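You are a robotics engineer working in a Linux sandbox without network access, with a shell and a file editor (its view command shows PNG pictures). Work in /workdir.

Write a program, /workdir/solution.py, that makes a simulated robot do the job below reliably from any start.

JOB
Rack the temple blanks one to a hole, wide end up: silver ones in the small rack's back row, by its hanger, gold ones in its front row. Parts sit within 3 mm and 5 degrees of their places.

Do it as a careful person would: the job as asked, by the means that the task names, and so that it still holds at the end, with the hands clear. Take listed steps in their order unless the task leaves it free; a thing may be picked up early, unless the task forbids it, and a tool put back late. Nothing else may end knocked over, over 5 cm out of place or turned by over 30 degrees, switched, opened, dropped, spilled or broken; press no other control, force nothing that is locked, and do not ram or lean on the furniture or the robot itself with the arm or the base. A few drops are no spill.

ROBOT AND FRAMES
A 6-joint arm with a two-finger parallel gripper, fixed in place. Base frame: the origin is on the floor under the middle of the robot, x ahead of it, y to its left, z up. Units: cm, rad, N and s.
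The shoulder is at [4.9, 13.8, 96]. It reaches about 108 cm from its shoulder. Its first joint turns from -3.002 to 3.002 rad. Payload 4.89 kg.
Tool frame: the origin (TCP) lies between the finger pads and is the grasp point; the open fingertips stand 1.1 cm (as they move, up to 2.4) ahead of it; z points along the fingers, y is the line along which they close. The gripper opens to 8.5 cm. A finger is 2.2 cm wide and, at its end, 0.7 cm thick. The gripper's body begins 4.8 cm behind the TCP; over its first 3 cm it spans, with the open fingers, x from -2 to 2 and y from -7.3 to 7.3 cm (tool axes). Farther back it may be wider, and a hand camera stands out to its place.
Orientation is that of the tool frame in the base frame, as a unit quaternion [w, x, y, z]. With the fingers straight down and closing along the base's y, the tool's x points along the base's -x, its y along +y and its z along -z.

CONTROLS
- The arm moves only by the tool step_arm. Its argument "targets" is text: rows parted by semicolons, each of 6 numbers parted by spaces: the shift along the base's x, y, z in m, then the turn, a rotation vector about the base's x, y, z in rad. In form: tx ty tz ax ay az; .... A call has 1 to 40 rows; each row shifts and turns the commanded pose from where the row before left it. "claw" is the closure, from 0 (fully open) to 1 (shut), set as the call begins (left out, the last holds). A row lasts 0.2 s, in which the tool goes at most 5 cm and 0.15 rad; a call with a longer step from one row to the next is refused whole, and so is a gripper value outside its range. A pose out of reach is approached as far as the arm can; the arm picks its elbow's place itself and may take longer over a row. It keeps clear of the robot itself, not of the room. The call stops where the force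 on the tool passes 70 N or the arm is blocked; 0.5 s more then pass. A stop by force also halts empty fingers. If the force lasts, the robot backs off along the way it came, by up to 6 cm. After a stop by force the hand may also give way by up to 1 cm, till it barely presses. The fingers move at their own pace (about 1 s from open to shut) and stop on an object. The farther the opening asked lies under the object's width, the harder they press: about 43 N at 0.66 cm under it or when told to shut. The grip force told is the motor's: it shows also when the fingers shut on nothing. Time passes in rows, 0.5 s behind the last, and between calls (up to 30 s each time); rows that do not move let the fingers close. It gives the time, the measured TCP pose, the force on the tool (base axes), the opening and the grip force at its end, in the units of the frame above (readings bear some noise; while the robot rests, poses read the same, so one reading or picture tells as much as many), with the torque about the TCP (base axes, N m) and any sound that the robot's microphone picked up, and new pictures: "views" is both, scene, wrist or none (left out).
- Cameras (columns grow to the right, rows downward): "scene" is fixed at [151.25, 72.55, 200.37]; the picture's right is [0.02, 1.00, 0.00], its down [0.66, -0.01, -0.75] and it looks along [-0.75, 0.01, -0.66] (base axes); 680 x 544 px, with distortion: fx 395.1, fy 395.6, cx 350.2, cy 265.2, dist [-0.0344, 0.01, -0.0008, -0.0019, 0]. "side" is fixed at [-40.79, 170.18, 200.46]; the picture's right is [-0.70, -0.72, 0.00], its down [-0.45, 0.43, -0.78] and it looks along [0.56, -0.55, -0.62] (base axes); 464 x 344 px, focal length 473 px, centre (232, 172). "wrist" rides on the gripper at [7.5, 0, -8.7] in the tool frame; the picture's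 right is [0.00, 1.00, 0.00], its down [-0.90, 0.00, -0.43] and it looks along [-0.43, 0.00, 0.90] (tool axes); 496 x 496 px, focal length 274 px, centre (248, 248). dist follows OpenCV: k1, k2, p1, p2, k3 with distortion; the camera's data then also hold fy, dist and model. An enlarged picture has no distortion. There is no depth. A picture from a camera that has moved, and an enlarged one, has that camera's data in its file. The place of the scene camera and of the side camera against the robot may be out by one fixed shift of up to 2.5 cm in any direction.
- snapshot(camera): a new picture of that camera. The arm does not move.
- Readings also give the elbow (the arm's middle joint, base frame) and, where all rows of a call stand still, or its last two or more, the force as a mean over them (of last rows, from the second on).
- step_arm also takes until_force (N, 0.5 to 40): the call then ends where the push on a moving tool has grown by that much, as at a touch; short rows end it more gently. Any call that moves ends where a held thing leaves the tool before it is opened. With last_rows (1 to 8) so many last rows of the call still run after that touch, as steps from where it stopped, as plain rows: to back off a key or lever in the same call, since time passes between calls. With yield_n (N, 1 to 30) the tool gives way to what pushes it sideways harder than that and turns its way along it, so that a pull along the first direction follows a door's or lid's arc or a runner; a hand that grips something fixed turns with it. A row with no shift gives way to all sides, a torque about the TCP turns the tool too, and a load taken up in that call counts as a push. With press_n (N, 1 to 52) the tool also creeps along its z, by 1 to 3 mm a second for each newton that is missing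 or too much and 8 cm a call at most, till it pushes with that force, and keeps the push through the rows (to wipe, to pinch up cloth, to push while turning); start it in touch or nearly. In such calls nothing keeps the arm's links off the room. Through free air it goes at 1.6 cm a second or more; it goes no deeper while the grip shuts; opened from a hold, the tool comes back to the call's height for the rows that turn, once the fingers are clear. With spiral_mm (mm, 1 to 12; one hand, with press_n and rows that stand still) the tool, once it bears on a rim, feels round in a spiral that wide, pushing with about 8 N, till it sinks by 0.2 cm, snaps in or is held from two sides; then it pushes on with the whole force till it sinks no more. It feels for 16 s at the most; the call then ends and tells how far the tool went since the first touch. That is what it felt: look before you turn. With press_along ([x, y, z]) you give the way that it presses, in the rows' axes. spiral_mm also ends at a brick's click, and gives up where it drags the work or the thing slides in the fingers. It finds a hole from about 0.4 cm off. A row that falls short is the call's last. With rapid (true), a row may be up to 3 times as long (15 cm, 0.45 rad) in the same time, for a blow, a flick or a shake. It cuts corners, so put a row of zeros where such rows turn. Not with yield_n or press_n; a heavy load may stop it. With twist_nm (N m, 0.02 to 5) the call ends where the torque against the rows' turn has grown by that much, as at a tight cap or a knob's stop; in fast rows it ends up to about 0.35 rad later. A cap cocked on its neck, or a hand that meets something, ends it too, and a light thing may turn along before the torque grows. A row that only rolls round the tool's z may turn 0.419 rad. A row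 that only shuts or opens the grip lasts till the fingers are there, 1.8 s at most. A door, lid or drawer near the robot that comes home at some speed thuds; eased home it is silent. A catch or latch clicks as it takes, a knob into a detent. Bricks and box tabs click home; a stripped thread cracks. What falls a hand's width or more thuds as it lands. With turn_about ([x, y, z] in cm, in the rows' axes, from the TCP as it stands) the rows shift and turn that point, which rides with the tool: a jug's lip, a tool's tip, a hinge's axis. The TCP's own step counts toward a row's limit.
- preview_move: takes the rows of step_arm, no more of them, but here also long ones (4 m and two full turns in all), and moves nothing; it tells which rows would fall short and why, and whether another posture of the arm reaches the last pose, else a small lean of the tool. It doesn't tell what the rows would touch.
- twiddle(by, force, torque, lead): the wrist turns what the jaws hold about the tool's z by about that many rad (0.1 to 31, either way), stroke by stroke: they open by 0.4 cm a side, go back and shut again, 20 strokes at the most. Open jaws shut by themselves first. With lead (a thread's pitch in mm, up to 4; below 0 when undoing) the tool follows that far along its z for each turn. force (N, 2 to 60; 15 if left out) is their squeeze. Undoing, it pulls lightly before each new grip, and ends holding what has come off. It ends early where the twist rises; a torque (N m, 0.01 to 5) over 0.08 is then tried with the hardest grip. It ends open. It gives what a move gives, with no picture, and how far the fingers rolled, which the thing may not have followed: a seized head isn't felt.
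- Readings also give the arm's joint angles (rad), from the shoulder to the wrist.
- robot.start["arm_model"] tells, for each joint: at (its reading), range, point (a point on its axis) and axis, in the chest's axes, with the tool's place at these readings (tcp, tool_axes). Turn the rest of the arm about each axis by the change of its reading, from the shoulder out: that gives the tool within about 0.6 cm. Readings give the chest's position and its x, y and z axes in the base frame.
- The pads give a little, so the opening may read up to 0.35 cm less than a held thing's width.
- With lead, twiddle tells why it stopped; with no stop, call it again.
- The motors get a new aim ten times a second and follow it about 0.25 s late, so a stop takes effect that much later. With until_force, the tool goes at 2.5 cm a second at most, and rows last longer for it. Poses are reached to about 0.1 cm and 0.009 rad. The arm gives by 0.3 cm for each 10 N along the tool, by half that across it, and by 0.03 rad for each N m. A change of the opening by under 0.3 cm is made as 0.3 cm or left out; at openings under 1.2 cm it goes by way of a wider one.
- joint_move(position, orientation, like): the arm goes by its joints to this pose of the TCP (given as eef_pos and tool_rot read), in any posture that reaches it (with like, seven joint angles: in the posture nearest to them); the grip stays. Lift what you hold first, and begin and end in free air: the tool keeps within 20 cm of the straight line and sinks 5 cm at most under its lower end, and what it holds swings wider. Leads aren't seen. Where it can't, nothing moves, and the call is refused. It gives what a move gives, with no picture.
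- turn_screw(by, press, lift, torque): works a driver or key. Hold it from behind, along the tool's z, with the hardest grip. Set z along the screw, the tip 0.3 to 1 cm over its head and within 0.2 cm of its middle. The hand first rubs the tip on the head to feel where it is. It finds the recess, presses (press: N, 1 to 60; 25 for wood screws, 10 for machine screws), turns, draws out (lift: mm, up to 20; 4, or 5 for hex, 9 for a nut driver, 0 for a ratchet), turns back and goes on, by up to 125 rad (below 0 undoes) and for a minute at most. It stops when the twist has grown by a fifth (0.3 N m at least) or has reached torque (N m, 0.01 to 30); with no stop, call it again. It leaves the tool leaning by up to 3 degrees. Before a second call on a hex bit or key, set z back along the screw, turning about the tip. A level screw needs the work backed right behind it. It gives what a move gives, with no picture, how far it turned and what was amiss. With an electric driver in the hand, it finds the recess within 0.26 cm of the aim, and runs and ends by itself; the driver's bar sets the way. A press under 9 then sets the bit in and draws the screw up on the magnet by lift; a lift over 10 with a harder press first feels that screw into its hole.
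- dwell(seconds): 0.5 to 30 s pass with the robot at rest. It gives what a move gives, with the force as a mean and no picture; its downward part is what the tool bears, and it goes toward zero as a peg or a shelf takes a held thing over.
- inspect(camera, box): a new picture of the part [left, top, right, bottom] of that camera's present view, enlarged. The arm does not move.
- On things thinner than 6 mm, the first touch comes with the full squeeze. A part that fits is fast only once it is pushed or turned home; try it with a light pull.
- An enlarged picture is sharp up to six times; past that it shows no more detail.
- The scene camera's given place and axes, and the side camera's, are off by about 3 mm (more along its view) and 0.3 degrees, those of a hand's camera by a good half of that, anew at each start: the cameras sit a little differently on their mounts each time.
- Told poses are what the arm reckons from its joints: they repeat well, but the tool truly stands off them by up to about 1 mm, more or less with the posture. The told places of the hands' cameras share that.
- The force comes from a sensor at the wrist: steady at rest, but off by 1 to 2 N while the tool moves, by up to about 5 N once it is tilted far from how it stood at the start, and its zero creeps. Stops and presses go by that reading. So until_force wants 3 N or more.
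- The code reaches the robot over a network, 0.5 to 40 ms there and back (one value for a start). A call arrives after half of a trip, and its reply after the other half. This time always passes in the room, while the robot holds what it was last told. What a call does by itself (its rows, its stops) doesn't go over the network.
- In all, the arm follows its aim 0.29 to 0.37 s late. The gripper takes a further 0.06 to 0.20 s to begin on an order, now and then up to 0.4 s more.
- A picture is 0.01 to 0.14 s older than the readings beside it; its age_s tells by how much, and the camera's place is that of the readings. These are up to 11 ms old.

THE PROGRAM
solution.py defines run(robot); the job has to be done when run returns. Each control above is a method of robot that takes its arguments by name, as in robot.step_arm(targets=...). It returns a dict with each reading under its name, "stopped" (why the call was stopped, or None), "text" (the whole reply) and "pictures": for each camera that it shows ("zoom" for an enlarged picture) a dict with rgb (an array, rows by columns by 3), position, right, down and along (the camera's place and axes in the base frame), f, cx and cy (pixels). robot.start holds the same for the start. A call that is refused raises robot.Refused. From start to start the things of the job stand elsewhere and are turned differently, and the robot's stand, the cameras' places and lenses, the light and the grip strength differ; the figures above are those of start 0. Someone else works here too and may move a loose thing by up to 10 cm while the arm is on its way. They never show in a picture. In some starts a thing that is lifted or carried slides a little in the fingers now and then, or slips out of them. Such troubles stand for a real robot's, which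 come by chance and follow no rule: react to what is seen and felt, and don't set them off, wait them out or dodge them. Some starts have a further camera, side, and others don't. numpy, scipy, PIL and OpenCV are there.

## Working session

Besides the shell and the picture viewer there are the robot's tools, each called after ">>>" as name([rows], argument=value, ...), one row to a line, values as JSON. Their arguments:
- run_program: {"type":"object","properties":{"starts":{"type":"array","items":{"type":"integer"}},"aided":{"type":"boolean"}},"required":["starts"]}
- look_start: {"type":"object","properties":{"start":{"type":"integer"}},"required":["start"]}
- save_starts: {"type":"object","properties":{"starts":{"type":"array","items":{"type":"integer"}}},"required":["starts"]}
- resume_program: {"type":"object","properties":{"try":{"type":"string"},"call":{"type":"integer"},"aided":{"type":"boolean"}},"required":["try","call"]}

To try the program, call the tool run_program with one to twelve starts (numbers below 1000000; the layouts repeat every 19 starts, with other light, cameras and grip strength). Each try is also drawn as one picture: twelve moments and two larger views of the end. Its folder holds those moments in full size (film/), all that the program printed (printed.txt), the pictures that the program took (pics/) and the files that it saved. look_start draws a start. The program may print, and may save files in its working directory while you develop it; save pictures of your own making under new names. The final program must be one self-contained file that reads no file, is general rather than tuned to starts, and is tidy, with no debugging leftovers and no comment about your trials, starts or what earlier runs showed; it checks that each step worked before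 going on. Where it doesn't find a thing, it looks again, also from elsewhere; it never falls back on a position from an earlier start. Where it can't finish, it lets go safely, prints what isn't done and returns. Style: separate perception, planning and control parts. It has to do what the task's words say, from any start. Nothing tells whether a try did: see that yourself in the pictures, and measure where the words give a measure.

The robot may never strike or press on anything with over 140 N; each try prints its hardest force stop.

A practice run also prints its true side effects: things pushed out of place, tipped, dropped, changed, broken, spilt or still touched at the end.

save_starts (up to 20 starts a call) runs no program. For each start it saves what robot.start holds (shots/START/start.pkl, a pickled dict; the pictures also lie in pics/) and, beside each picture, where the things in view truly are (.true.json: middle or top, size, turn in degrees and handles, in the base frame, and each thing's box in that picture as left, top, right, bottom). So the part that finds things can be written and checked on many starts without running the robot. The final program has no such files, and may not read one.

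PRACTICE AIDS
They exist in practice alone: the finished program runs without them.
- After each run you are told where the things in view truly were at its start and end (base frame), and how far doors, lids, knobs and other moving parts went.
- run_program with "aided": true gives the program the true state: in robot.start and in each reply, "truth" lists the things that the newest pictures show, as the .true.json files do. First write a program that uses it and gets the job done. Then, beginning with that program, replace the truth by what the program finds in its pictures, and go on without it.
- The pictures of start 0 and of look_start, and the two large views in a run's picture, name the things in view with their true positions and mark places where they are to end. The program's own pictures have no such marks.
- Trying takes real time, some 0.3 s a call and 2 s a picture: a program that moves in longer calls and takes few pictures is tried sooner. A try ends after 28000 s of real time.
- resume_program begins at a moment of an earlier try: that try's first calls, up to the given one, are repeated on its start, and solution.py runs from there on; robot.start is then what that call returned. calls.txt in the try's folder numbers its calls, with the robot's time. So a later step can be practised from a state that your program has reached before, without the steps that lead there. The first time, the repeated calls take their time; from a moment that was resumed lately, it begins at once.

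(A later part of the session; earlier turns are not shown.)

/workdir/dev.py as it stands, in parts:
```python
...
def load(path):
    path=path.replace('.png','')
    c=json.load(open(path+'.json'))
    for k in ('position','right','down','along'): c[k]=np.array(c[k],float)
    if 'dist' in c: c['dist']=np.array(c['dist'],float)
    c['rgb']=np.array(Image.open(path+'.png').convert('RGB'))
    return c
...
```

```bash
cd /workdir && cat src/f_ctl.py src/g_job.py src/z_dev.py build.sh; cat lg.py pl.py dev.py; ls runs
```

```text
# ======================================================================================
# Control
# ======================================================================================

class Setback(Exception):
    """A step didn't work; the job goes on after a new look."""


class Hand:
    """The robot's controls, in terms of poses."""

    def __init__(self, robot):
        self.robot, self.reading = robot, robot.start
        self.offset = np.zeros(3)
        self.opening = robot.start["width"]

    @property
    def pose(self):
        w, x, y, z = self.reading["tool_rot"]
        return Pose(np.array(self.reading["eef_pos"]), Rotation.from_quat([x, y, z, w]).as_matrix())

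    @property
    def joints(self):
        return np.array(self.reading["joint angles"])[JOINTS]

    @property
    def width(self):
        return self.reading["width"]

    def holds(self):
        return self.opening == 0 and self.width > 0.2

    def run_rows(self, rows, **options):
        text = ";".join(" ".join(f"{value:.6f}" for value in row) for row in rows)
        self.reading = self.robot.step_arm(targets=text, **options)
        return not self.reading["stopped"]

    def follow(self, legs, step=4.5, **options):
        """Go through the poses of each leg, pausing at its end. False if the arm was stopped."""
        course = []
        for leg in legs:
            corners = [course[-1] if course else self.pose] + leg
            spans = [(b.p - a.p, turn_between(a.R, b.R)) for a, b in zip(corners, corners[1:])]
            ends = np.cumsum([0] + [max(np.linalg.norm(d) / step, np.linalg.norm(r) / 0.135, 1e-6) for d, r in spans])
            for at in np.linspace(0, ends[-1], int(ends[-1]) + 2)[1:]:
                k = min(np.searchsorted(ends, at), len(spans)) - 1
                t = (at - ends[k]) / (ends[k + 1] - ends[k])
                course.append(Pose(corners[k].p + t * spans[k][0], turn(t * spans[k][1]) @ corners[k].R))
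            course.append(course[-1])
        for first in range(0, len(course), 39):
            poses = [self.pose] + course[first:first + 39]
            rows = [[*(b.p - a.p) / 100, *turn_between(a.R, b.R)] for a, b in zip(poses, poses[1:])]
            if not self.run_rows(rows, **options):
                return False
        return True

    def line(self, goal, step=2.0, **options):
        return self.follow([[goal]], step, **options)

    def feel(self, goal, force=4.0, step=0.4):
        """Go straight towards a pose until something is touched. True if nothing was."""
        for _ in range(4):
            before = self.pose.p
            if self.line(goal, step, until_force=force):
                return True
            if np.linalg.norm(self.pose.p - before) < 0.25 or (self.opening == 0 and not self.holds()):
                break
        return False

    def settle(self, goal, points, tolerance):
        """Correct the pose until the tool's `points` are level-wise within the tolerance."""
        for _ in range(6):
            if np.linalg.norm((self.pose.outer(points) - goal.outer(points))[:, :2], axis=1).max() <= tolerance:
                return
            self.line(goal)

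    def open_to(self, opening):
        self.opening = opening
        self.run_rows([np.zeros(6)], claw=1 - opening / FULL_OPENING)

    def look(self):
        return View(self.robot.snapshot(camera="wrist")["pictures"]["wrist"], self.offset)

    def zoom(self, view, points):
        """An enlarged picture of the part of the present view that holds the points."""
        uv = view.project(points)
        side = int(np.clip(np.ptp(uv, axis=0).max(), view.size.min() / 6, view.size.min()))
        left, top = np.clip((uv.min(0) + uv.max(0) - side) / 2, 0, view.size - side).astype(int).tolist()
        reply = self.robot.inspect(camera="wrist", box=[left, top, left + side, top + side])
        return View(reply["pictures"]["zoom"], self.offset)


def corners(pose, half_x, half_y):
    return pose.outer([[x, y, 0] for x in (-half_x, half_x) for y in (-half_y, half_y)])


# ======================================================================================
# The job
# ======================================================================================

class Job:
    def __init__(self, robot):
        self.robot, self.hand, self.cell = robot, Hand(robot), Cell()
        self.planner = Planner(Arm(robot.start), self.cell)
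        self.grip = None                        # of the blank in the hand

    def travel(self, goal):
        way = goal and self.planner.route(self.hand.joints, goal, self.hand.width, self.grip)
        if not way:
            raise Setback("there is no clear way for the arm")
        if not self.hand.follow(way) or np.linalg.norm(self.hand.pose.p - goal.p) > 1.0:
            raise Setback("the arm was stopped on its way")

    # ---- looking ----

    def first_targets(self):
        """Where to look for the rack: by the boards in the fixed cameras, then all over."""
        seen = [spot_boards(View(picture), self.cell.bench)
                for name, picture in self.robot.start["pictures"].items() if name != "wrist"]
        pairs = [np.mean(spots, 0) for spots in seen if len(spots) == 2 and np.linalg.norm(spots[0] - spots[1]) < 65]
        sweep = [75 * heading(angle) + UP * self.cell.bench for angle in np.radians((0, 40, -40, 80, -80))]
        return pairs + [spot for spots in seen for spot in spots] + sweep

    def locate_rack(self):
        hand, cell = self.hand, self.cell
        for target in self.first_targets():
            pose = self.planner.viewpoint(target, level(target), (44, 48))
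            if pose is None:
                continue
            self.travel(pose)
            view = hand.look()
            rack = find_rack(view, target, cell.bench, 30)
            offset = rack and camera_offset(view, hand.pose, hand.width)
            if offset is not None:
                hand.offset = offset
                rack = find_rack(hand.zoom(view, corners(rack, 10, 10)), rack.p, cell.bench, 3)
                if rack:
                    cell.rack, cell.bench = rack, rack.p[2] - PLATE_HEIGHT
                    return spot_boards(view, cell.bench)
        raise Setback("the rack was not found")

    def scan_board(self, spot):
        hand, cell = self.hand, self.cell
        self.travel(self.planner.viewpoint(spot, cell.rack.R[:, 1], (28, 34, 42)))
        view = hand.look()
        for board in find_boards(view, spot, cell.bench):
            if np.linalg.norm(board.p - spot) < 15:
                cell.boards.append(board)
                area = board.moved(UP * (RIB_HEIGHT + THICKNESS / 2))
                blanks = find_blanks(hand.zoom(view, corners(area, 12.5, 7)), area, 12.5, 7.5)
                cell.lying += blanks
                cell.lanes += [blank.pose for blank in blanks]

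    def survey(self):
        spots = self.locate_rack()
        self.hand.open_to(NARROW)
        for spot in spots:
            self.scan_board(spot)

    # ---- handling ----

    def pick(self, blank, grip, roll=0.0):
        hand = self.hand
        self.travel((rolled(blank.pose, roll) @ grip.inverse()).moved(UP * ABOVE))
        view = hand.look()
        pose = fit_blank([view], match_blank(view, blank.pose), 0.15)
        if pose is None or metal_of(view, pose) != blank.colour:
            raise Setback("a blank is not where it was")
        goal = rolled(pose, roll) @ grip.inverse()
        if not hand.feel(goal, step=0.5):
            hand.line(hand.pose.moved(UP * ABOVE))
            raise Setback("the fingers met something")
        hand.settle(goal, [[0, 0, TIPS_SHUT]], 0.2)
        hand.open_to(0)
        self.cell.lying.remove(blank)
        self.grip = centred(hand.pose.inverse() @ rolled(pose, roll))
        hand.line(hand.pose.moved(UP * ABOVE))
        if not hand.holds():
            raise Setback("a blank was not gripped")

    def lay(self, place, colour):
        hand = self.hand
        goal = place @ self.grip.inverse()
        self.travel(goal.moved(UP * ABOVE))
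        hand.feel(goal.moved(UP * 0.05), step=0.5)
        blank = Blank(flat_pose((hand.pose @ self.grip).p, azimuth(place.R[:, 0])), colour)
        hand.open_to(NARROW)
        self.grip = None
        self.cell.lying.append(blank)
        hand.line(hand.pose.moved(UP * ABOVE))
        return blank

    def insert(self, slot):
        hand, cell = self.hand, self.cell
        plan = self.planner.insertion(slot, self.grip) or (np.radians(46), 6.0)
        swing, standoff = plan
        seat = self.planner.seat(slot, swing)
        back = seat.R[:, 2]
        self.travel((seat @ self.grip.inverse()).moved(UP * (HOLE_DEPTH + HOVER) + back * standoff))
        view = hand.look()
        rack = refind_rack(view, cell.rack)
        if rack is None:
            raise Setback("the rack is not where it was")
        cell.rack = rack
        self.grip = fit_held(view, hand.pose, self.grip)
        goal = self.planner.seat(slot, swing) @ self.grip.inverse()
        ends = self.grip.outer([[-HALF_LENGTH, 0, 0], [HALF_LENGTH, 0, 0]])
        over = goal.moved(UP * (HOLE_DEPTH + 0.7))
        hand.line(over)
        hand.settle(over, ends, 0.1)
        hand.feel(goal.moved(UP * -0.4))
        hand.open_to(RELEASE)
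        self.grip = None
        cell.filled.add(slot)
        hand.line(hand.pose.moved(back * 4 + UP), step=1.0)
        hand.open_to(NARROW)
        hand.look()

    def rack_one(self, colour, slot):
        planner = self.planner
        blanks = sorted((b for b in self.cell.lying if b.colour == colour), key=lambda b: np.linalg.norm(b.pose.p))
        for blank in blanks:
            grip = planner.direct_grip(blank.pose, slot)
            if grip:
                break
        else:
            for blank in blanks:
                plan = planner.staging(blank, slot, 0.6)
                if plan:
                    break
            else:
                raise Setback("no blank can be reached")
            grip, roll, place = plan
            self.pick(blank, grip, roll)
            blank = self.lay(place, colour)
            grip = planner.direct_grip(place, slot)
        self.pick(blank, grip)
        self.insert(slot)

    def do(self):
        self.survey()
        for colour, row in ROW_OF.items():
            for place in reversed(range(HOLES.shape[1])):
                self.rack_one(colour, (row, place))


def centred(grip):
    """The pads press a blank into the plane midway between them."""
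    along = unit(grip.R[:, 0] * [1, 0, 1])
    face = unit(np.cross(along, [0, np.sign(grip.R[1, 1]), 0]))
    return Pose(grip.p * [1, 0, 1], axes_from(along, face))


def run(robot):
    Job(robot).do()


# ---- development hooks ----
import json as _json, time as _time, traceback as _tb, sys as _sys
np.set_printoptions(precision=2, suppress=True, linewidth=220)
_LOG = []


class _Spy:
    def __init__(self, robot):
        self._r, self.start, self.Refused, self.n = robot, robot.start, robot.Refused, 0
        self.last = None

    def __getattr__(self, name):
        fn = getattr(self._r, name)

        def call(**kw):
            r = fn(**kw)
            self.n += 1
            f, who = _sys._getframe(1), []
            while f and len(who) < 8:
                who.append(f.f_code.co_name); f = f.f_back
            who = [w for w in who if w not in ('run_rows', 'follow', 'line', 'do', 'run', '_run')][:3]
            job = _JOB[0] if _JOB else None
            e = dict(n=self.n, call=name, who=who, kw={k: v for k, v in kw.items() if k != 'targets'},
                     **{k: r.get(k) for k in ('time', 'eef_pos', 'tool_rot', 'contact_force', 'width', 'gripper_force', 'joint angles', 'stopped', 'truth')})
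            if name == 'step_arm': e['text'] = r['text'][:600]
            if job:
                e['offset'] = job.hand.offset.tolist()
                if job.grip is not None: e['grip'] = [job.grip.p.tolist(), job.grip.R.tolist()]
                if job.cell.rack is not None: e['rack'] = [job.cell.rack.p.tolist(), job.cell.rack.R.tolist()]
                e['filled'] = sorted(job.cell.filled)
            _LOG.append(e)
            return r
        return call


_JOB = []
_init = Job.__init__


def _spy_init(self, robot):
    _init(self, robot); _JOB.append(self)


Job.__init__ = _spy_init
_run = run


def run(robot):
    t0 = _time.time()
    spy = _Spy(robot)
    try:
        _run(spy)
    except Exception:
        print(_tb.format_exc()[-700:])
    finally:
        _json.dump(dict(start={k: robot.start.get(k) for k in ('truth', 'arm_model', 'chest position', 'chest axes')}, log=_LOG), open('log.json', 'w'))
        print('calls', spy.n, 'sim', _LOG[-1]['time'] if _LOG else None, 'real', round(_time.time() - t0))
#!/bin/sh
cd /workdir/src; cat a_head.py b_see.py c_see.py d_see.py e_plan.py f_ctl.py g_job.py > ../main.py
if [ "$1" = final ]; then cp ../main.py ../solution.py; else cat ../main.py z_dev.py $1 > ../solution.py; fi
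cd ..; python -c "import solution"
import sys,json,glob
from main import *
from dev import load
np.set_printoptions(precision=2,suppress=True,linewidth=220)
def L(run):
    d=glob.glob(f'runs/{run}*')[0] if '_' not in run else f'runs/{run}'
    f=glob.glob(d+'/**/log.json',recursive=True)[0]
    return d,json.load(open(f))
def tool(e):
    w,x,y,z=e['tool_rot']; return Pose(np.array(e['eef_pos']),Rotation.from_quat([x,y,z,w]).as_matrix())
def blanks(e): return [t for t in e.get('truth') or [] if 'temple blank' in t['name']]
def show(run,a=0,b=9999):
    d,J=L(run)
    for e in J['log']:
        if not a<=e['n']<=b: continue
        s=f"{e['n']} {e['call'][:4]} {'/'.join(e['who'][:2])}"
        if e['eef_pos']:
            s+=f" t{e['time']} {np.array(e['eef_pos'])} F{e['contact_force']} w{e['width']} {(e['stopped'] or '')[:60]}"
            if 'grip' in e and blanks(e):
                T=tool(e); c=T.outer(e['grip'][0]); t=min(blanks(e),key=lambda t:np.linalg.norm(t['centre']-c))
                G=T.R@np.array(e['grip'][1])
                s+=f" held {G.T@(t['centre']-c)} tilt {t['tilt']}/{np.degrees(np.arccos(abs(G[2,0]))):.0f}"
        print(s)
if __name__=='__main__': show(sys.argv[1],*map(int,sys.argv[2:]))
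from lg import *
def placements(run):
    d,J=L(run); log=J['log']; prev=[]
    for i,e in enumerate(log):
        if e['who'][:2]==['open_to','insert'] and 'grip' in e:
            T=tool(e); G=T@Pose(np.array(e['grip'][0]),np.array(e['grip'][1])); rack=Pose(np.array(e['rack'][0]),np.array(e['rack'][1]))
            H=rack.outer(HOLES.reshape(-1,3)); h=H[np.linalg.norm(H-G.p,axis=1).argmin()]
            s=f"{e['n']} rack {rack.p} model: off {(G.R.T@(G.p-h))[1:]} lean {np.degrees(G.R[2,1:])} z {G.p[2]:.2f} |"
            for x in (log[i-1],e,log[i+1],log[min(i+4,len(log)-1)],log[-1]):
                B=[t for t in blanks(x) if np.linalg.norm(t['centre']-h)<1]
                s+=f" {(G.R.T@(B[0]['centre']-h))[1:]} {B[0]['tilt']};" if B else ' -;'
            print(s)
if __name__=='__main__':
    for r in sys.argv[1:]: placements(r)
import json, numpy as np, cv2, pickle
from PIL import Image
def load(path):
    path=path.replace('.png','')
    c=json.load(open(path+'.json'))
    for k in ('position','right','down','along'): c[k]=np.array(c[k],float)
    if 'dist' in c: c['dist']=np.array(c['dist'],float)
    c['rgb']=np.array(Image.open(path+'.png').convert('RGB'))
    return c
def ray(c,u,v):
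    d=c['along']+c['right']*(u-c['cx'])/c['f']+c['down']*(v-c['cy'])/c.get('fy',c['f'])
    return d/np.linalg.norm(d)
def onz(c,u,v,z):
    d=ray(c,u,v); return c['position']+d*(z-c['position'][2])/d[2]
def tri(obs):
    A=np.zeros((3,3));b=np.zeros(3)
    for c,u,v in obs:
        d=ray(c,u,v);M=np.eye(3)-np.outer(d,d);A+=M;b+=M@c['position']
    return np.linalg.solve(A,b)
def proj(c,P):
    q=np.asarray(P,float)-c['position']; z=q@c['along']
    return np.stack([c['cx']+c['f']*(q@c['right'])/z,c['cy']+c.get('fy',c['f'])*(q@c['down'])/z],-1)
def ortho(c,o,ex,ey,xr,yr,s):
    xs=np.arange(xr[0],xr[1],1/s); ys=np.arange(yr[0],yr[1],1/s)
    X,Y=np.meshgrid(xs,ys)
    P=np.asarray(o)+X[...,None]*np.asarray(ex)+Y[...,None]*np.asarray(ey)
    uv=proj(c,P).astype(np.float32)-0.5
    return cv2.remap(c['rgb'],uv[...,0],uv[...,1],cv2.INTER_CUBIC)
002_start1
003_start0
004_start7
005_start7
006_start1
006_start13
006_start15
006_start17
006_start2
006_start9
007_start20
007_start7
```

```bash
cd /workdir && python pl.py 007_start7 007_start20; ls runs/007_start20; python - <<'E'
import json,glob
J=json.load(open(glob.glob('runs/007_start20/**/log.json',recursive=True)[0]))
for t in J['log'][-1]['truth']: print(t)
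print()
for t in J['start']['truth']: print(t)
E
```

```text
21 rack [60.18 50.24 82.97] model: off [-0.01 -0.01] lean [-0.07 -0.07] z 83.09 | [-0.09 -0.06] 0; [-0.03  0.45] 6; [-0.03  0.45] 6; [-0.03  0.45] 6; [-0.03  0.45] 6;
30 rack [63.77 60.82 83.05] model: off [-0.01  0.01] lean [-0.18 -0.11] z 83.19 | [0.01 0.05] 0; [-0.07 -0.26] 3; [-0.07 -0.26] 3; [-0.07 -0.26] 3; -;
53 rack [63.75 60.81 83.06] model: off [-0.02 -0.06] lean [-0.17  0.04] z 83.06 | [-0.01  0.09] 0; [-0.08 -0.21] 4; [-0.08 -0.21] 4; [-0.08 -0.21] 4; [-0.08 -0.21] 4;
76 rack [63.75 60.82 83.06] model: off [-0.   -0.03] lean [-0.07 -0.17] z 82.90 | [0.05 0.06] 0; [-0.02 -0.25] 3; [-0.02 -0.25] 3; [-0.02 -0.25] 3; -;
98 rack [63.75 60.82 83.09] model: off [-0.03 -0.01] lean [-0.27  0.08] z 82.86 | [0.03 0.12] 0; [ 0.06 -0.27] 4; [ 0.06 -0.27] 4; [ 0.06 -0.27] 4; [ 0.06 -0.27] 4;
120 rack [63.73 60.84 83.07] model: off [-0.03 -0.03] lean [-0.2   0.06] z 82.88 | [-0.02  0.07] 0; [0.06 0.37] 5; [0.06 0.37] 5; [0.06 0.37] 5; [ 0.01 -0.23] 3;
142 rack [63.72 60.83 83.09] model: off [0.02 0.04] lean [0.15 0.04] z 82.95 | [0.05 0.13] 0; [-0.01 -0.28] 4; [-0.01 -0.28] 4; [-0.01 -0.28] 4; [-0.01 -0.28] 4;
165 rack [63.7  60.83 83.11] model: off [-0.02  0.03] lean [-0.06 -0.07] z 83.11 | [0.03 0.07] 0; [-0.04 -0.34] 4; [-0.04 -0.34] 4; [-0.04 -0.34] 4; [-0.04 -0.34] 4;
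calls.txt
film
film.png
log.json
pics
printed.txt
solution.py
{'name': 'gold temple blank', 'centre': [36.6, 77.4, 78.1], 'size': [0.8, 0.3, 10.4], 'yaw': 164.0, 'tilt': 90, 'foot_top_z': [77.9, 78.2]}
{'name': 'gold temple blank', 'centre': [40.1, 77.0, 78.1], 'size': [0.8, 0.3, 10.4], 'yaw': -27.0, 'tilt': 90, 'foot_top_z': [77.9, 78.2]}
{'name': 'silver temple blank', 'centre': [67.9, 60.7, 83.2], 'size': [0.8, 0.3, 10.4], 'yaw': -95.0, 'tilt': 4, 'foot_top_z': [78.0, 88.4]}
{'name': 'gold temple blank', 'centre': [45.6, 74.2, 78.1], 'size': [0.8, 0.3, 10.4], 'yaw': -25.0, 'tilt': 90, 'foot_top_z': [77.9, 78.2]}
{'name': 'silver temple blank', 'centre': [65.7, 63.1, 83.2], 'size': [0.8, 0.3, 10.4], 'yaw': -94.0, 'tilt': 4, 'foot_top_z': [78.0, 88.4]}
{'name': 'gold temple blank', 'centre': [72.3, 53.2, 78.1], 'size': [0.8, 0.3, 10.4], 'yaw': -48.0, 'tilt': 90, 'foot_top_z': [77.9, 78.2]}
{'name': 'silver temple blank', 'centre': [64.5, 64.2, 83.2], 'size': [0.8, 0.3, 10.4], 'yaw': -96.0, 'tilt': 3, 'foot_top_z': [78.0, 88.4]}
{'name': 'gold temple blank', 'centre': [76.4, 48.0, 78.1], 'size': [0.8, 0.3, 10.4], 'yaw': -50.0, 'tilt': 90, 'foot_top_z': [77.9, 78.2]}
{'name': 'silver temple blank', 'centre': [63.4, 65.3, 83.2], 'size': [0.8, 0.3, 10.4], 'yaw': -94.0, 'tilt': 4, 'foot_top_z': [78.0, 88.4]}
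{'name': 'silver temple blank', 'centre': [62.3, 66.4, 83.2], 'size': [0.8, 0.3, 10.4], 'yaw': -95.0, 'tilt': 4, 'foot_top_z': [78.0, 88.4]}
{'name': 'gold temple blank', 'centre': [82.5, 40.9, 78.1], 'size': [0.8, 0.3, 10.4], 'yaw': -48.0, 'tilt': 90, 'foot_top_z': [77.9, 78.2]}
{'name': 'gold temple blank', 'centre': [84.8, 38.1, 78.1], 'size': [0.8, 0.3, 10.4], 'yaw': -52.0, 'tilt': 90, 'foot_top_z': [77.9, 78.2]}
{'name': 'ribbed board', 'centre': [42.9, 75.7, 77.0], 'size': [23.0, 12.4, 2.0], 'yaw': -25.0, 'tilt': 0, 'foot_top_z': [76.0, 78.0]}
{'name': 'small coating rack', 'centre': [64.2, 61.3, 91.2], 'size': [15.2, 13.5, 30.5], 'yaw': -45.0, 'tilt': 0, 'foot_top_z': [76.0, 106.5]}
{'name': 'steel strip', 'centre': [31.2, 115.4, 76.1], 'size': [10.4, 0.4, 0.2], 'yaw': 102.0, 'tilt': 0, 'foot_top_z': [76.0, 76.2]}

{'name': 'gold temple blank', 'centre': [36.9, 78.4, 78.1], 'size': [0.8, 0.3, 10.4], 'yaw': -23.0, 'tilt': 90, 'foot_top_z': [77.9, 78.2]}
{'name': 'gold temple blank', 'centre': [40.1, 77.0, 78.1], 'size': [0.8, 0.3, 10.4], 'yaw': -27.0, 'tilt': 90, 'foot_top_z': [77.9, 78.2]}
{'name': 'silver temple blank', 'centre': [42.9, 75.9, 78.1], 'size': [0.8, 0.3, 10.4], 'yaw': -25.0, 'tilt': 90, 'foot_top_z': [77.9, 78.2]}
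{'name': 'gold temple blank', 'centre': [45.7, 74.2, 78.1], 'size': [0.8, 0.3, 10.4], 'yaw': -25.0, 'tilt': 90, 'foot_top_z': [77.9, 78.2]}
{'name': 'silver temple blank', 'centre': [51.4, 71.7, 78.1], 'size': [0.8, 0.3, 10.4], 'yaw': -23.0, 'tilt': 90, 'foot_top_z': [77.9, 78.2]}
{'name': 'gold temple blank', 'centre': [72.3, 53.2, 78.1], 'size': [0.8, 0.3, 10.4], 'yaw': -48.0, 'tilt': 90, 'foot_top_z': [77.9, 78.2]}
{'name': 'silver temple blank', 'centre': [74.3, 50.3, 78.1], 'size': [0.8, 0.3, 10.4], 'yaw': -51.0, 'tilt': 90, 'foot_top_z': [77.9, 78.2]}
{'name': 'gold temple blank', 'centre': [76.4, 48.0, 78.1], 'size': [0.8, 0.3, 10.4], 'yaw': -50.0, 'tilt': 90, 'foot_top_z': [77.9, 78.2]}
{'name': 'silver temple blank', 'centre': [78.5, 45.8, 78.1], 'size': [0.8, 0.3, 10.4], 'yaw': -49.0, 'tilt': 90, 'foot_top_z': [77.9, 78.2]}
{'name': 'silver temple blank', 'centre': [80.5, 42.9, 78.1], 'size': [0.8, 0.3, 10.4], 'yaw': -52.0, 'tilt': 90, 'foot_top_z': [77.9, 78.2]}
{'name': 'gold temple blank', 'centre': [82.5, 40.9, 78.1], 'size': [0.8, 0.3, 10.4], 'yaw': -48.0, 'tilt': 90, 'foot_top_z': [77.9, 78.2]}
{'name': 'gold temple blank', 'centre': [84.8, 38.1, 78.1], 'size': [0.8, 0.3, 10.4], 'yaw': -52.0, 'tilt': 90, 'foot_top_z': [77.9, 78.2]}
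```

```bash
cd /workdir && cat runs/007_start20/printed.txt | head -30; cat runs/007_start20/calls.txt | head -50; cat start0/pics/000_scene.json | head -50; ls start0 start0/pics
```

```text
Traceback (most recent call last):
  File "solution.py", line 1082, in run
    _run(spy)
    ~~~~^^^^^
  File "solution.py", line 1028, in run
    Job(robot).do()
    ~~~~~~~~~~~~~^^
  File "solution.py", line 1017, in do
    self.rack_one(colour, (row, place))
    ~~~~~~~~~~~~~^^^^^^^^^^^^^^^^^^^^^^
  File "solution.py", line 1010, in rack_one
    self.pick(blank, grip)
    ~~~~~~~~~^^^^^^^^^^^^^
  File "solution.py", line 941, in pick
    raise Setback("a blank is not where it was")
<run_path>.Setback: a blank is not where it was

calls 179 sim None real 548
1 3.6 s step_arm
2 3.6 s snapshot
3 4.3 s inspect
4 6.4 s step_arm
5 8.7 s step_arm
6 8.7 s snapshot
7 8.7 s inspect
8 13.0 s step_arm
9 13.0 s snapshot
10 13.1 s inspect
11 18.2 s step_arm
12 18.2 s snapshot
13 20.9 s step_arm
14 22.2 s step_arm
15 23.6 s step_arm
16 29.2 s step_arm
17 31.7 s step_arm
18 32.7 s step_arm
19 34.2 s step_arm
20 36.0 s step_arm
21 36.0 s snapshot
22 38.7 s step_arm
23 40.0 s step_arm
24 41.4 s step_arm
25 46.5 s step_arm
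26 46.5 s snapshot
27 48.3 s step_arm
28 52.3 s step_arm
29 53.4 s step_arm
30 54.7 s step_arm
31 56.6 s step_arm
32 57.4 s step_arm
33 57.5 s snapshot
34 61.2 s step_arm
35 61.2 s snapshot
36 64.0 s step_arm
37 65.2 s step_arm
38 66.7 s step_arm
39 72.4 s step_arm
40 74.9 s step_arm
41 76.2 s step_arm
42 77.7 s step_arm
43 79.4 s step_arm
44 79.4 s snapshot
45 82.2 s step_arm
46 83.4 s step_arm
47 84.9 s step_arm
48 90.0 s step_arm
49 90.0 s snapshot
50 91.8 s step_arm
{"position": [151.25, 72.55, 200.37], "right": [0.0177, 0.9998, 0.0], "down": [0.6569, -0.0117, -0.7539], "along": [-0.7538, 0.0134, -0.657], "f": 395.1, "cx": 350.2, "cy": 265.2, "fy": 395.6, "dist": [-0.0344, 0.01, -0.0008, -0.0019, 0], "model": "radial", "age_s": 0.129}start0:
pics

start0/pics:
000_scene.json
000_scene.png
000_side.json
000_side.png
000_wrist.json
000_wrist.png
```

```bash
cd /workdir && ls runs/007_start20/pics | head -80; ls runs/007_start20/film; python lg.py 007_start20 24 34; python lg.py 007_start7 16 26; cat runs/005_start7/printed.txt | tail -30
```

```text
000_scene.json
000_scene.png
000_side.json
000_side.png
000_wrist.json
000_wrist.png
002_wrist.json
002_wrist.png
003_zoom.json
003_zoom.png
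007_wrist.json
007_wrist.png
008_zoom.json
008_zoom.png
011_wrist.json
011_wrist.png
012_zoom.json
012_zoom.png
015_wrist.json
015_wrist.png
027_wrist.json
027_wrist.png
034_wrist.json
034_wrist.png
043_wrist.json
043_wrist.png
045_wrist.json
045_wrist.png
057_wrist.json
057_wrist.png
064_wrist.json
064_wrist.png
073_wrist.json
073_wrist.png
075_wrist.json
075_wrist.png
087_wrist.json
087_wrist.png
093_wrist.json
093_wrist.png
101_wrist.json
101_wrist.png
104_wrist.json
104_wrist.png
114_wrist.json
114_wrist.png
120_wrist.json
120_wrist.png
127_wrist.json
127_wrist.png
130_wrist.json
130_wrist.png
140_wrist.json
140_wrist.png
146_wrist.json
146_wrist.png
153_wrist.json
153_wrist.png
155_wrist.json
155_wrist.png
166_wrist.json
166_wrist.png
171_wrist.json
171_wrist.png
178_wrist.json
178_wrist.png
180_wrist.json
180_wrist.png
191_wrist.json
191_wrist.png
196_wrist.json
196_wrist.png
204_wrist.json
204_wrist.png
206_wrist.json
206_wrist.png
216_wrist.json
216_wrist.png
00_0s.png
01_18s.png
02_40s.png
03_57s.png
04_83s.png
05_102s.png
06_134s.png
07_161s.png
08_204s.png
09_240s.png
10_298s.png
11_343s.png
24 step pick/rack_one t41.4 [32.31 73.69 83.66] F[0.3, -0.3, 0.3] w0.76  held [0.1  0.02 0.05] tilt 90/90
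25 step travel/insert t46.5 [61.14 60.4  95.52] F[-0.3, 0.7, 0.1] w0.76  held [0.1  0.02 0.02] tilt 0/0
26 snap look/insert
27 step insert/rack_one t48.3 [67.29 59.82 94.48] F[-0.9, 0.4, -0.7] w0.76  held [0.13 0.02 0.1 ] tilt 1/0
28 step feel/insert t52.3 [67.25 59.84 88.7 ] F[-0.1, 0.7, 0.9] w0.76 stopped in row 17: the force on the tool changed by as much  held [0.01 0.   0.06] tilt 0/0
29 step feel/insert t53.4 [67.24 59.83 88.7 ] F[0.4, 0.4, 1.1] w0.76 stopped in row 2: the force on the tool changed by as much a held [0.01 0.01 0.05] tilt 0/0
30 step open_to/insert t54.7 [67.23 59.83 88.7 ] F[-0.2, 0.4, 0.4] w1.36  held [ 0.01 -0.06 -0.27] tilt 3/0
31 step insert/rack_one t56.6 [63.27 60.18 89.72] F[0.3, 0.7, -0.1] w1.36 
32 step open_to/insert t57.4 [63.27 60.18 89.72] F[0.1, 0.9, -0.3] w1.36 
33 snap look/insert
34 step travel/pick t61.2 [42.93 75.91 83.89] F[0.2, 0.0, 0.1] w1.36 
16 step travel/insert t24.6 [57.41 49.72 95.45] F[2.6, 0.1, -0.4] w0.76  held [ 0.14 -0.05 -0.08] tilt 0/0
17 snap look/insert
18 step insert/rack_one t26.4 [63.59 49.25 94.34] F[2.9, 0.4, 0.5] w0.76  held [ 0.05 -0.1  -0.  ] tilt 0/0
19 step feel/insert t30.4 [63.56 49.25 88.59] F[2.9, 0.7, 1.1] w0.76 stopped in row 17: the force on the tool changed by as much  held [ 0.1  -0.1  -0.03] tilt 0/0
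20 step feel/insert t31.5 [63.54 49.23 88.59] F[3.1, 0.7, 1.3] w0.76 stopped in row 2: the force on the tool changed by as much a held [ 0.1  -0.08 -0.05] tilt 0/0
21 step open_to/insert t32.6 [63.54 49.23 88.58] F[2.9, 0.7, 0.6] w1.35  held [ 0.11 -0.02  0.46] tilt 6/0
22 step insert/rack_one t34.4 [59.52 49.57 89.57] F[3.4, 0.8, 0.2] w1.35 
23 step open_to/insert t35.3 [59.52 49.56 89.54] F[3.2, 0.3, 0.2] w1.35 
24 snap look/insert
25 step travel/pick t39.3 [40.36 68.25 83.7 ] F[-0.7, 0.4, -1.1] w1.35 
26 snap look/pick
x 108.1 at [58.45 53.7  89.02] err [-0.015 -0.013 -0.038] [-0.027  0.123  0.084] F [0.4, 0.3, 2.0] w 0.76 38.4 None [0.546, 0.796, 0.0, 1.906, 3.822, 1.353, -0.103]
PROBE 78.3 +l 0 [-0.04   0.016 78.259] [ 0.77 -0.06] [-0.17, 0.19, 0.04] 0.76
x 109.6 at [58.32 53.84 89.07] err [-0.039  0.021  0.012] [-0.366 -0.161 -0.374] F [0.8, 0.1, 1.9] w 0.76 39.4 None [0.553, 0.794, 0.0, 1.904, 3.822, 1.368, -0.103]
PROBE 78.3 +l 0.15 [-0.041  0.113 78.309] [ 0.76 -0.42] [-0.15, 0.2, 0.09] 0.76
x 111.1 at [58.33 53.81 89.07] err [ 0.041 -0.08   0.012] [0.005 0.136 0.23 ] F [1.1, -0.2, 2.0] w 0.76 39.2 None [0.548, 0.794, 0.0, 1.906, 3.821, 1.353, -0.103]
PROBE 78.3 +l 0.25 [-0.045  0.189 78.31 ] [ 0.77 -0.83] [-0.23, 0.21, 0.08] 0.76
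x 112.5 at [58.27 53.96 89.11] err [ 0.052 -0.001  0.052] [ 0.111 -0.372  0.153] F [1.7, -1.8, 2.1] w 0.76 38.7 None [0.553, 0.798, 0.0, 1.902, 3.829, 1.36, -0.103]
PROBE 78.3 +l 0.35 [ 0.101  0.282 78.361] [-0.08 -2.29] [-0.33, 0.16, 0.05] 0.76
x 114.0 at [58.14 54.08 89.02] err [-0.007  0.049 -0.038] [ 0.259 -0.177 -0.424] F [2.0, -1.4, 2.0] w 0.76 39.1 None [0.559, 0.799, 0.0, 1.902, 3.831, 1.372, -0.093]
PROBE 78.3 +l 0.45 [ 0.087  0.489 78.27 ] [ 0.26 -2.57] [-0.28, 0.13, 0.05] 0.76
x 115.5 at [58.1  54.11 89.03] err [ 0.024  0.008 -0.028] [-0.347  0.228  0.009] F [1.7, -1.2, 1.3] w 0.76 38.2 None [0.559, 0.794, 0.0, 1.902, 3.815, 1.367, -0.101]
PROBE 78.3 +l 0.55 [-0.054  0.523 78.262] [ 0.47 -2.06] [-0.22, 0.05, -0.01] 0.76
x 116.9 at [58.42 53.72 89.13] err [-0.045  0.007  0.072] [ 0.302  0.154 -0.004] F [0.8, 0.8, 1.5] w 0.76 39.2 None [0.546, 0.796, 0.0, 1.906, 3.826, 1.351, -0.098]
PROBE 78.3 -l 0 [-0.008  0.097 78.375] [ 1.12 -0.05] [-0.16, 0.19, 0.02] 0.76
x 118.4 at [58.51 53.6  89.04] err [-0.061 -0.007 -0.018] [0.212 0.05  0.211] F [-1.3, 2.3, 1.9] w 0.76 38.4 None [0.543, 0.798, 0.0, 1.906, 3.828, 1.347, -0.103]
PROBE 78.3 -l 0.15 [-0.027 -0.071 78.285] [0.89 2.19] [-0.05, 0.28, 0.04] 0.76
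x 119.8 at [58.7  53.56 89.04] err [ 0.058  0.024 -0.018] [-0.347  0.161  0.282] F [-0.6, 2.7, 1.5] w 0.76 38.6 None [0.541, 0.794, 0.0, 1.902, 3.812, 1.349, -0.11]
PROBE 78.3 -l 0.25 [-0.01  -0.292 78.273] [1.27 2.18] [-0.06, 0.22, 0.02] 0.76
x 121.3 at [58.7  53.46 89.02] err [-0.013 -0.006 -0.038] [ 0.108 -0.135 -0.222] F [0.4, 2.0, 1.6] w 0.76 38.6 None [0.543, 0.798, 0.0, 1.904, 3.829, 1.356, -0.103]
PROBE 78.3 -l 0.35 [ 0.019 -0.354 78.267] [1.75 1.62] [-0.12, 0.23, 0.0] 0.76
x 122.8 at [58.73 53.41 89.12] err [-0.054  0.015  0.062] [ 0.198 -0.098 -0.165] F [-0.8, 2.5, 2.1] w 0.76 38.8 None [0.541, 0.796, 0.0, 1.904, 3.828, 1.351, -0.101]
PROBE 78.3 -l 0.45 [ 0.012 -0.393 78.367] [1.43 2.25] [-0.02, 0.27, 0.08] 0.76
x 124.2 at [58.88 53.31 89.03] err [ 0.026 -0.014 -0.028] [-0.342  0.125 -0.16 ] F [0.1, 2.7, 2.1] w 0.76 38.7 None [0.538, 0.794, 0.0, 1.904, 3.817, 1.351, -0.108]
PROBE 78.3 -l 0.55 [-0.054 -0.611 78.264] [2.02 2.06] [-0.04, 0.26, 0.08] 0.76
 125.5 at [58.53 53.7  89.1 ] err [ 0.065 -0.013  0.042] [-0.185 -0.323  0.115] F [1.2, -0.1, 1.4] w 0.76 38.4 None [0.546, 0.798, 0.0, 1.904, 3.826, 1.354, -0.108]
[{'name': 'silver temple blank', 'centre': [59.7, 54.8, 83.6], 'size': [0.8, 0.3, 10.4], 'yaw': -45.0, 'tilt': 1, 'foot_top_z': [78.4, 88.8]}, {'name': 'small coating rack', 'centre': [61.0, 50.6, 91.2], 'size': [15.2, 13.5, 30.5], 'yaw': -45.0, 'tilt': 0, 'foot_top_z': [76.0, 106.5]}, {'name': 'ribbed board', 'centre': [40.6, 62.1, 77.0], 'size': [23.0, 12.4, 2.0], 'yaw': -27.0, 'tilt': 0, 'foot_top_z': [76.0, 78.0]}]
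in2 127.5 at [58.5  53.68 88.7 ] err [ 0.035 -0.033  1.942] [-0.039 -0.263  0.083] F [1.1, 0.6, 2.4] w 0.76 38.4 stopped in row 7: the force on the tool changed by as much as was asked; the commanded pose now lies on the row's line, as far along as the tool got [0.546, 0.806, 0.0, 1.904, 3.838, 1.353, -0.106]
open 129.3 at [58.49 53.69 88.7 ] err [-0.01  0.01  0.  ] [0.034 0.319 0.274] F [0.5, 0.3, 2.0] w 1.35 0.0 None [0.545, 0.801, 0.0, 1.904, 3.824, 1.349, -0.103]
back 131.2 at [55.31 50.46 91.23] err [ 0.014 -0.016 -0.083] [0.039 0.216 0.104] F [0.5, 0.7, 2.1] w 1.35 0.0 None [0.522, 0.695, 0.0, 2.049, 3.862, 1.328, -0.112]
[{'name': 'silver temple blank', 'centre': [59.8, 54.8, 83.2], 'size': [0.8, 0.3, 10.4], 'yaw': -45.0, 'tilt': 0, 'foot_top_z': [78.0, 88.4]}, {'name': 'small coating rack', 'centre': [61.0, 50.6, 91.2], 'size': [15.2, 13.5, 30.5], 'yaw': -45.0, 'tilt': 0, 'foot_top_z': [76.0, 106.5]}, {'name': 'ribbed board', 'centre': [40.6, 62.1, 77.0], 'size': [23.0, 12.4, 2.0], 'yaw': -27.0, 'tilt': 0, 'foot_top_z': [76.0, 78.0]}]
```

View /workdir/runs/007_start20/film.png

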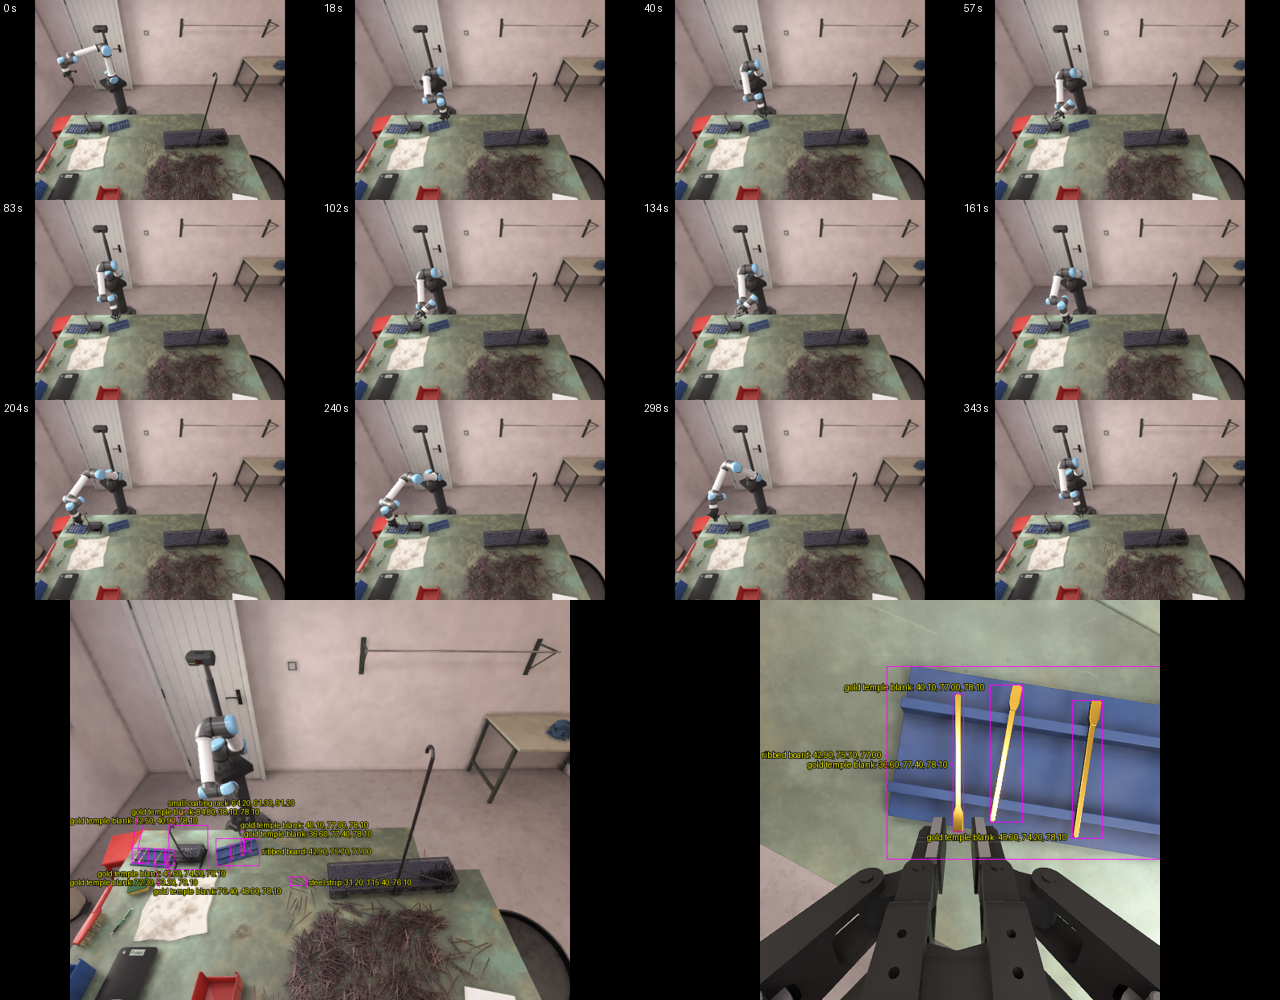

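```bash
cd /workdir && grep PROBE runs/005_start7/printed.txt | head -60; python - <<'E'
from PIL import Image
im=Image.open('runs/007_start20/pics/196_wrist.png'); im2=Image.open('runs/007_start20/pics/191_wrist.png')
o=Image.new('RGB',(1600,800)); o.paste(im.crop((60,0,460,400)).resize((800,800),Image.BICUBIC),(0,0)); o.paste(im2.crop((0,0,300,300)).resize((800,800),Image.BICUBIC),(800,0)); o.save('tmp.png')
E
```

```text
PROBE 81.8 +f 0 [-0.007  0.069 81.83 ] [0.86 1.19] [-0.06, 0.29, 0.09] 0.76
PROBE 81.8 +f 0.15 [ 0.094 -0.052 81.818] [0.83 0.44] [-0.08, 0.22, 0.12] 0.76
PROBE 81.8 +f 0.25 [ 0.268 -0.023 81.741] [ 0.54 -0.06] [-0.12, 0.21, 0.09] 0.76
PROBE 81.8 +f 0.35 [ 0.439  0.013 81.848] [-0.01  0.41] [-0.12, 0.26, 0.1] 0.76
PROBE 81.8 +f 0.45 [ 0.317 -0.058 81.832] [0.5  0.16] [-0.1, 0.22, 0.09] 0.76
PROBE 81.8 +f 0.55 [ 0.58   0.096 81.745] [0.06 0.57] [-0.06, 0.31, 0.13] 0.76
PROBE 81.8 -f 0 [ 0.057 -0.034 81.784] [1.73 0.43] [-0.05, 0.19, 0.06] 0.76
PROBE 81.8 -f 0.15 [-0.055  0.036 81.798] [2.12 1.1 ] [0.06, 0.19, 0.08] 0.76
PROBE 81.8 -f 0.25 [-0.27  -0.005 81.831] [2.6  1.03] [0.02, 0.21, 0.08] 0.76
PROBE 81.8 -f 0.35 [-0.394 -0.039 81.795] [2.73 1.16] [-0.02, 0.21, 0.05] 0.76
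PROBE 81.8 -f 0.45 [-0.417  0.027 81.805] [2.84 1.11] [0.08, 0.19, 0.06] 0.76
PROBE 81.8 -f 0.55 [-0.526 -0.006 81.804] [2.86 0.88] [0.02, 0.1, 0.02] 0.76
PROBE 81.8 +l 0 [-0.049 -0.085 81.819] [ 0.71 -0.18] [-0.13, 0.18, 0.08] 0.76
PROBE 81.8 +l 0.15 [-0.07   0.12  81.829] [ 0.41 -0.07] [-0.16, 0.15, 0.02] 0.76
PROBE 81.8 +l 0.25 [-0.039  0.312 81.731] [ 1.05 -0.2 ] [-0.16, 0.16, 0.05] 0.76
PROBE 81.8 +l 0.35 [ 0.029  0.288 81.857] [ 0.49 -0.64] [-0.07, 0.13, 0.09] 0.76
PROBE 81.8 +l 0.45 [ 0.035  0.397 81.859] [ 0.62 -2.02] [-0.27, 0.06, 0.02] 0.76
PROBE 81.8 +l 0.55 [-0.026  0.594 81.752] [ 0.04 -2.89] [-0.28, 0.1, 0.1] 0.76
PROBE 81.8 -l 0 [ 0.046  0.113 81.745] [0.86 0.5 ] [-0.21, 0.27, 0.0] 0.76
PROBE 81.8 -l 0.15 [-0.046 -0.186 81.849] [0.3  1.87] [-0.05, 0.31, 0.04] 0.76
PROBE 81.8 -l 0.25 [-0.022 -0.216 81.773] [0.95 2.14] [-0.03, 0.34, 0.04] 0.76
PROBE 81.8 -l 0.35 [ 0.056 -0.401 81.821] [0.93 1.36] [-0.11, 0.29, 0.07] 0.76
PROBE 81.8 -l 0.45 [ 0.05  -0.403 81.8  ] [0.44 1.84] [-0.03, 0.36, 0.12] 0.76
PROBE 81.8 -l 0.55 [ 0.032 -0.522 81.813] [1.89 1.63] [0.08, 0.19, 0.08] 0.76
PROBE 78.3 +f 0 [-0.032 -0.019 78.348] [ 0.62 -0.49] [-0.15, 0.21, 0.1] 0.76
PROBE 78.3 +f 0.15 [ 0.098 -0.058 78.249] [ 0.74 -0.23] [-0.15, 0.2, 0.09] 0.76
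PROBE 78.3 +f 0.25 [ 0.318  0.003 78.32 ] [-0.49 -1.1 ] [-0.29, 0.19, 0.05] 0.76
PROBE 78.3 +f 0.35 [ 0.36   0.064 78.336] [ 0.21 -0.57] [-0.18, 0.15, 0.02] 0.76
PROBE 78.3 +f 0.45 [ 0.424  0.01  78.292] [ 0.19 -1.08] [-0.22, 0.2, 0.1] 0.76
PROBE 78.3 +f 0.55 [ 0.539  0.002 78.317] [-1.18 -1.68] [-0.33, 0.23, 0.04] 0.76
PROBE 78.3 -f 0 [ 0.046 -0.037 78.329] [ 1.11 -0.28] [-0.13, 0.2, 0.1] 0.76
PROBE 78.3 -f 0.15 [-0.037  0.044 78.234] [ 1.76 -1.2 ] [-0.25, 0.15, -0.02] 0.76
PROBE 78.3 -f 0.25 [-0.234  0.021 78.325] [ 3.13 -0.57] [-0.07, 0.1, 0.05] 0.76
PROBE 78.3 -f 0.35 [-0.365 -0.018 78.317] [3.14 0.54] [-0.03, 0.14, 0.05] 0.76
PROBE 78.3 -f 0.45 [-0.503 -0.037 78.298] [ 2.61 -0.08] [-0.04, 0.1, 0.05] 0.76
PROBE 78.3 -f 0.55 [-0.565  0.076 78.295] [ 2.76 -0.58] [-0.06, 0.16, 0.09] 0.76
PROBE 78.3 +l 0 [-0.04   0.016 78.259] [ 0.77 -0.06] [-0.17, 0.19, 0.04] 0.76
PROBE 78.3 +l 0.15 [-0.041  0.113 78.309] [ 0.76 -0.42] [-0.15, 0.2, 0.09] 0.76
PROBE 78.3 +l 0.25 [-0.045  0.189 78.31 ] [ 0.77 -0.83] [-0.23, 0.21, 0.08] 0.76
PROBE 78.3 +l 0.35 [ 0.101  0.282 78.361] [-0.08 -2.29] [-0.33, 0.16, 0.05] 0.76
PROBE 78.3 +l 0.45 [ 0.087  0.489 78.27 ] [ 0.26 -2.57] [-0.28, 0.13, 0.05] 0.76
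PROBE 78.3 +l 0.55 [-0.054  0.523 78.262] [ 0.47 -2.06] [-0.22, 0.05, -0.01] 0.76
PROBE 78.3 -l 0 [-0.008  0.097 78.375] [ 1.12 -0.05] [-0.16, 0.19, 0.02] 0.76
PROBE 78.3 -l 0.15 [-0.027 -0.071 78.285] [0.89 2.19] [-0.05, 0.28, 0.04] 0.76
PROBE 78.3 -l 0.25 [-0.01  -0.292 78.273] [1.27 2.18] [-0.06, 0.22, 0.02] 0.76
PROBE 78.3 -l 0.35 [ 0.019 -0.354 78.267] [1.75 1.62] [-0.12, 0.23, 0.0] 0.76
PROBE 78.3 -l 0.45 [ 0.012 -0.393 78.367] [1.43 2.25] [-0.02, 0.27, 0.08] 0.76
PROBE 78.3 -l 0.55 [-0.054 -0.611 78.264] [2.02 2.06] [-0.04, 0.26, 0.08] 0.76
```

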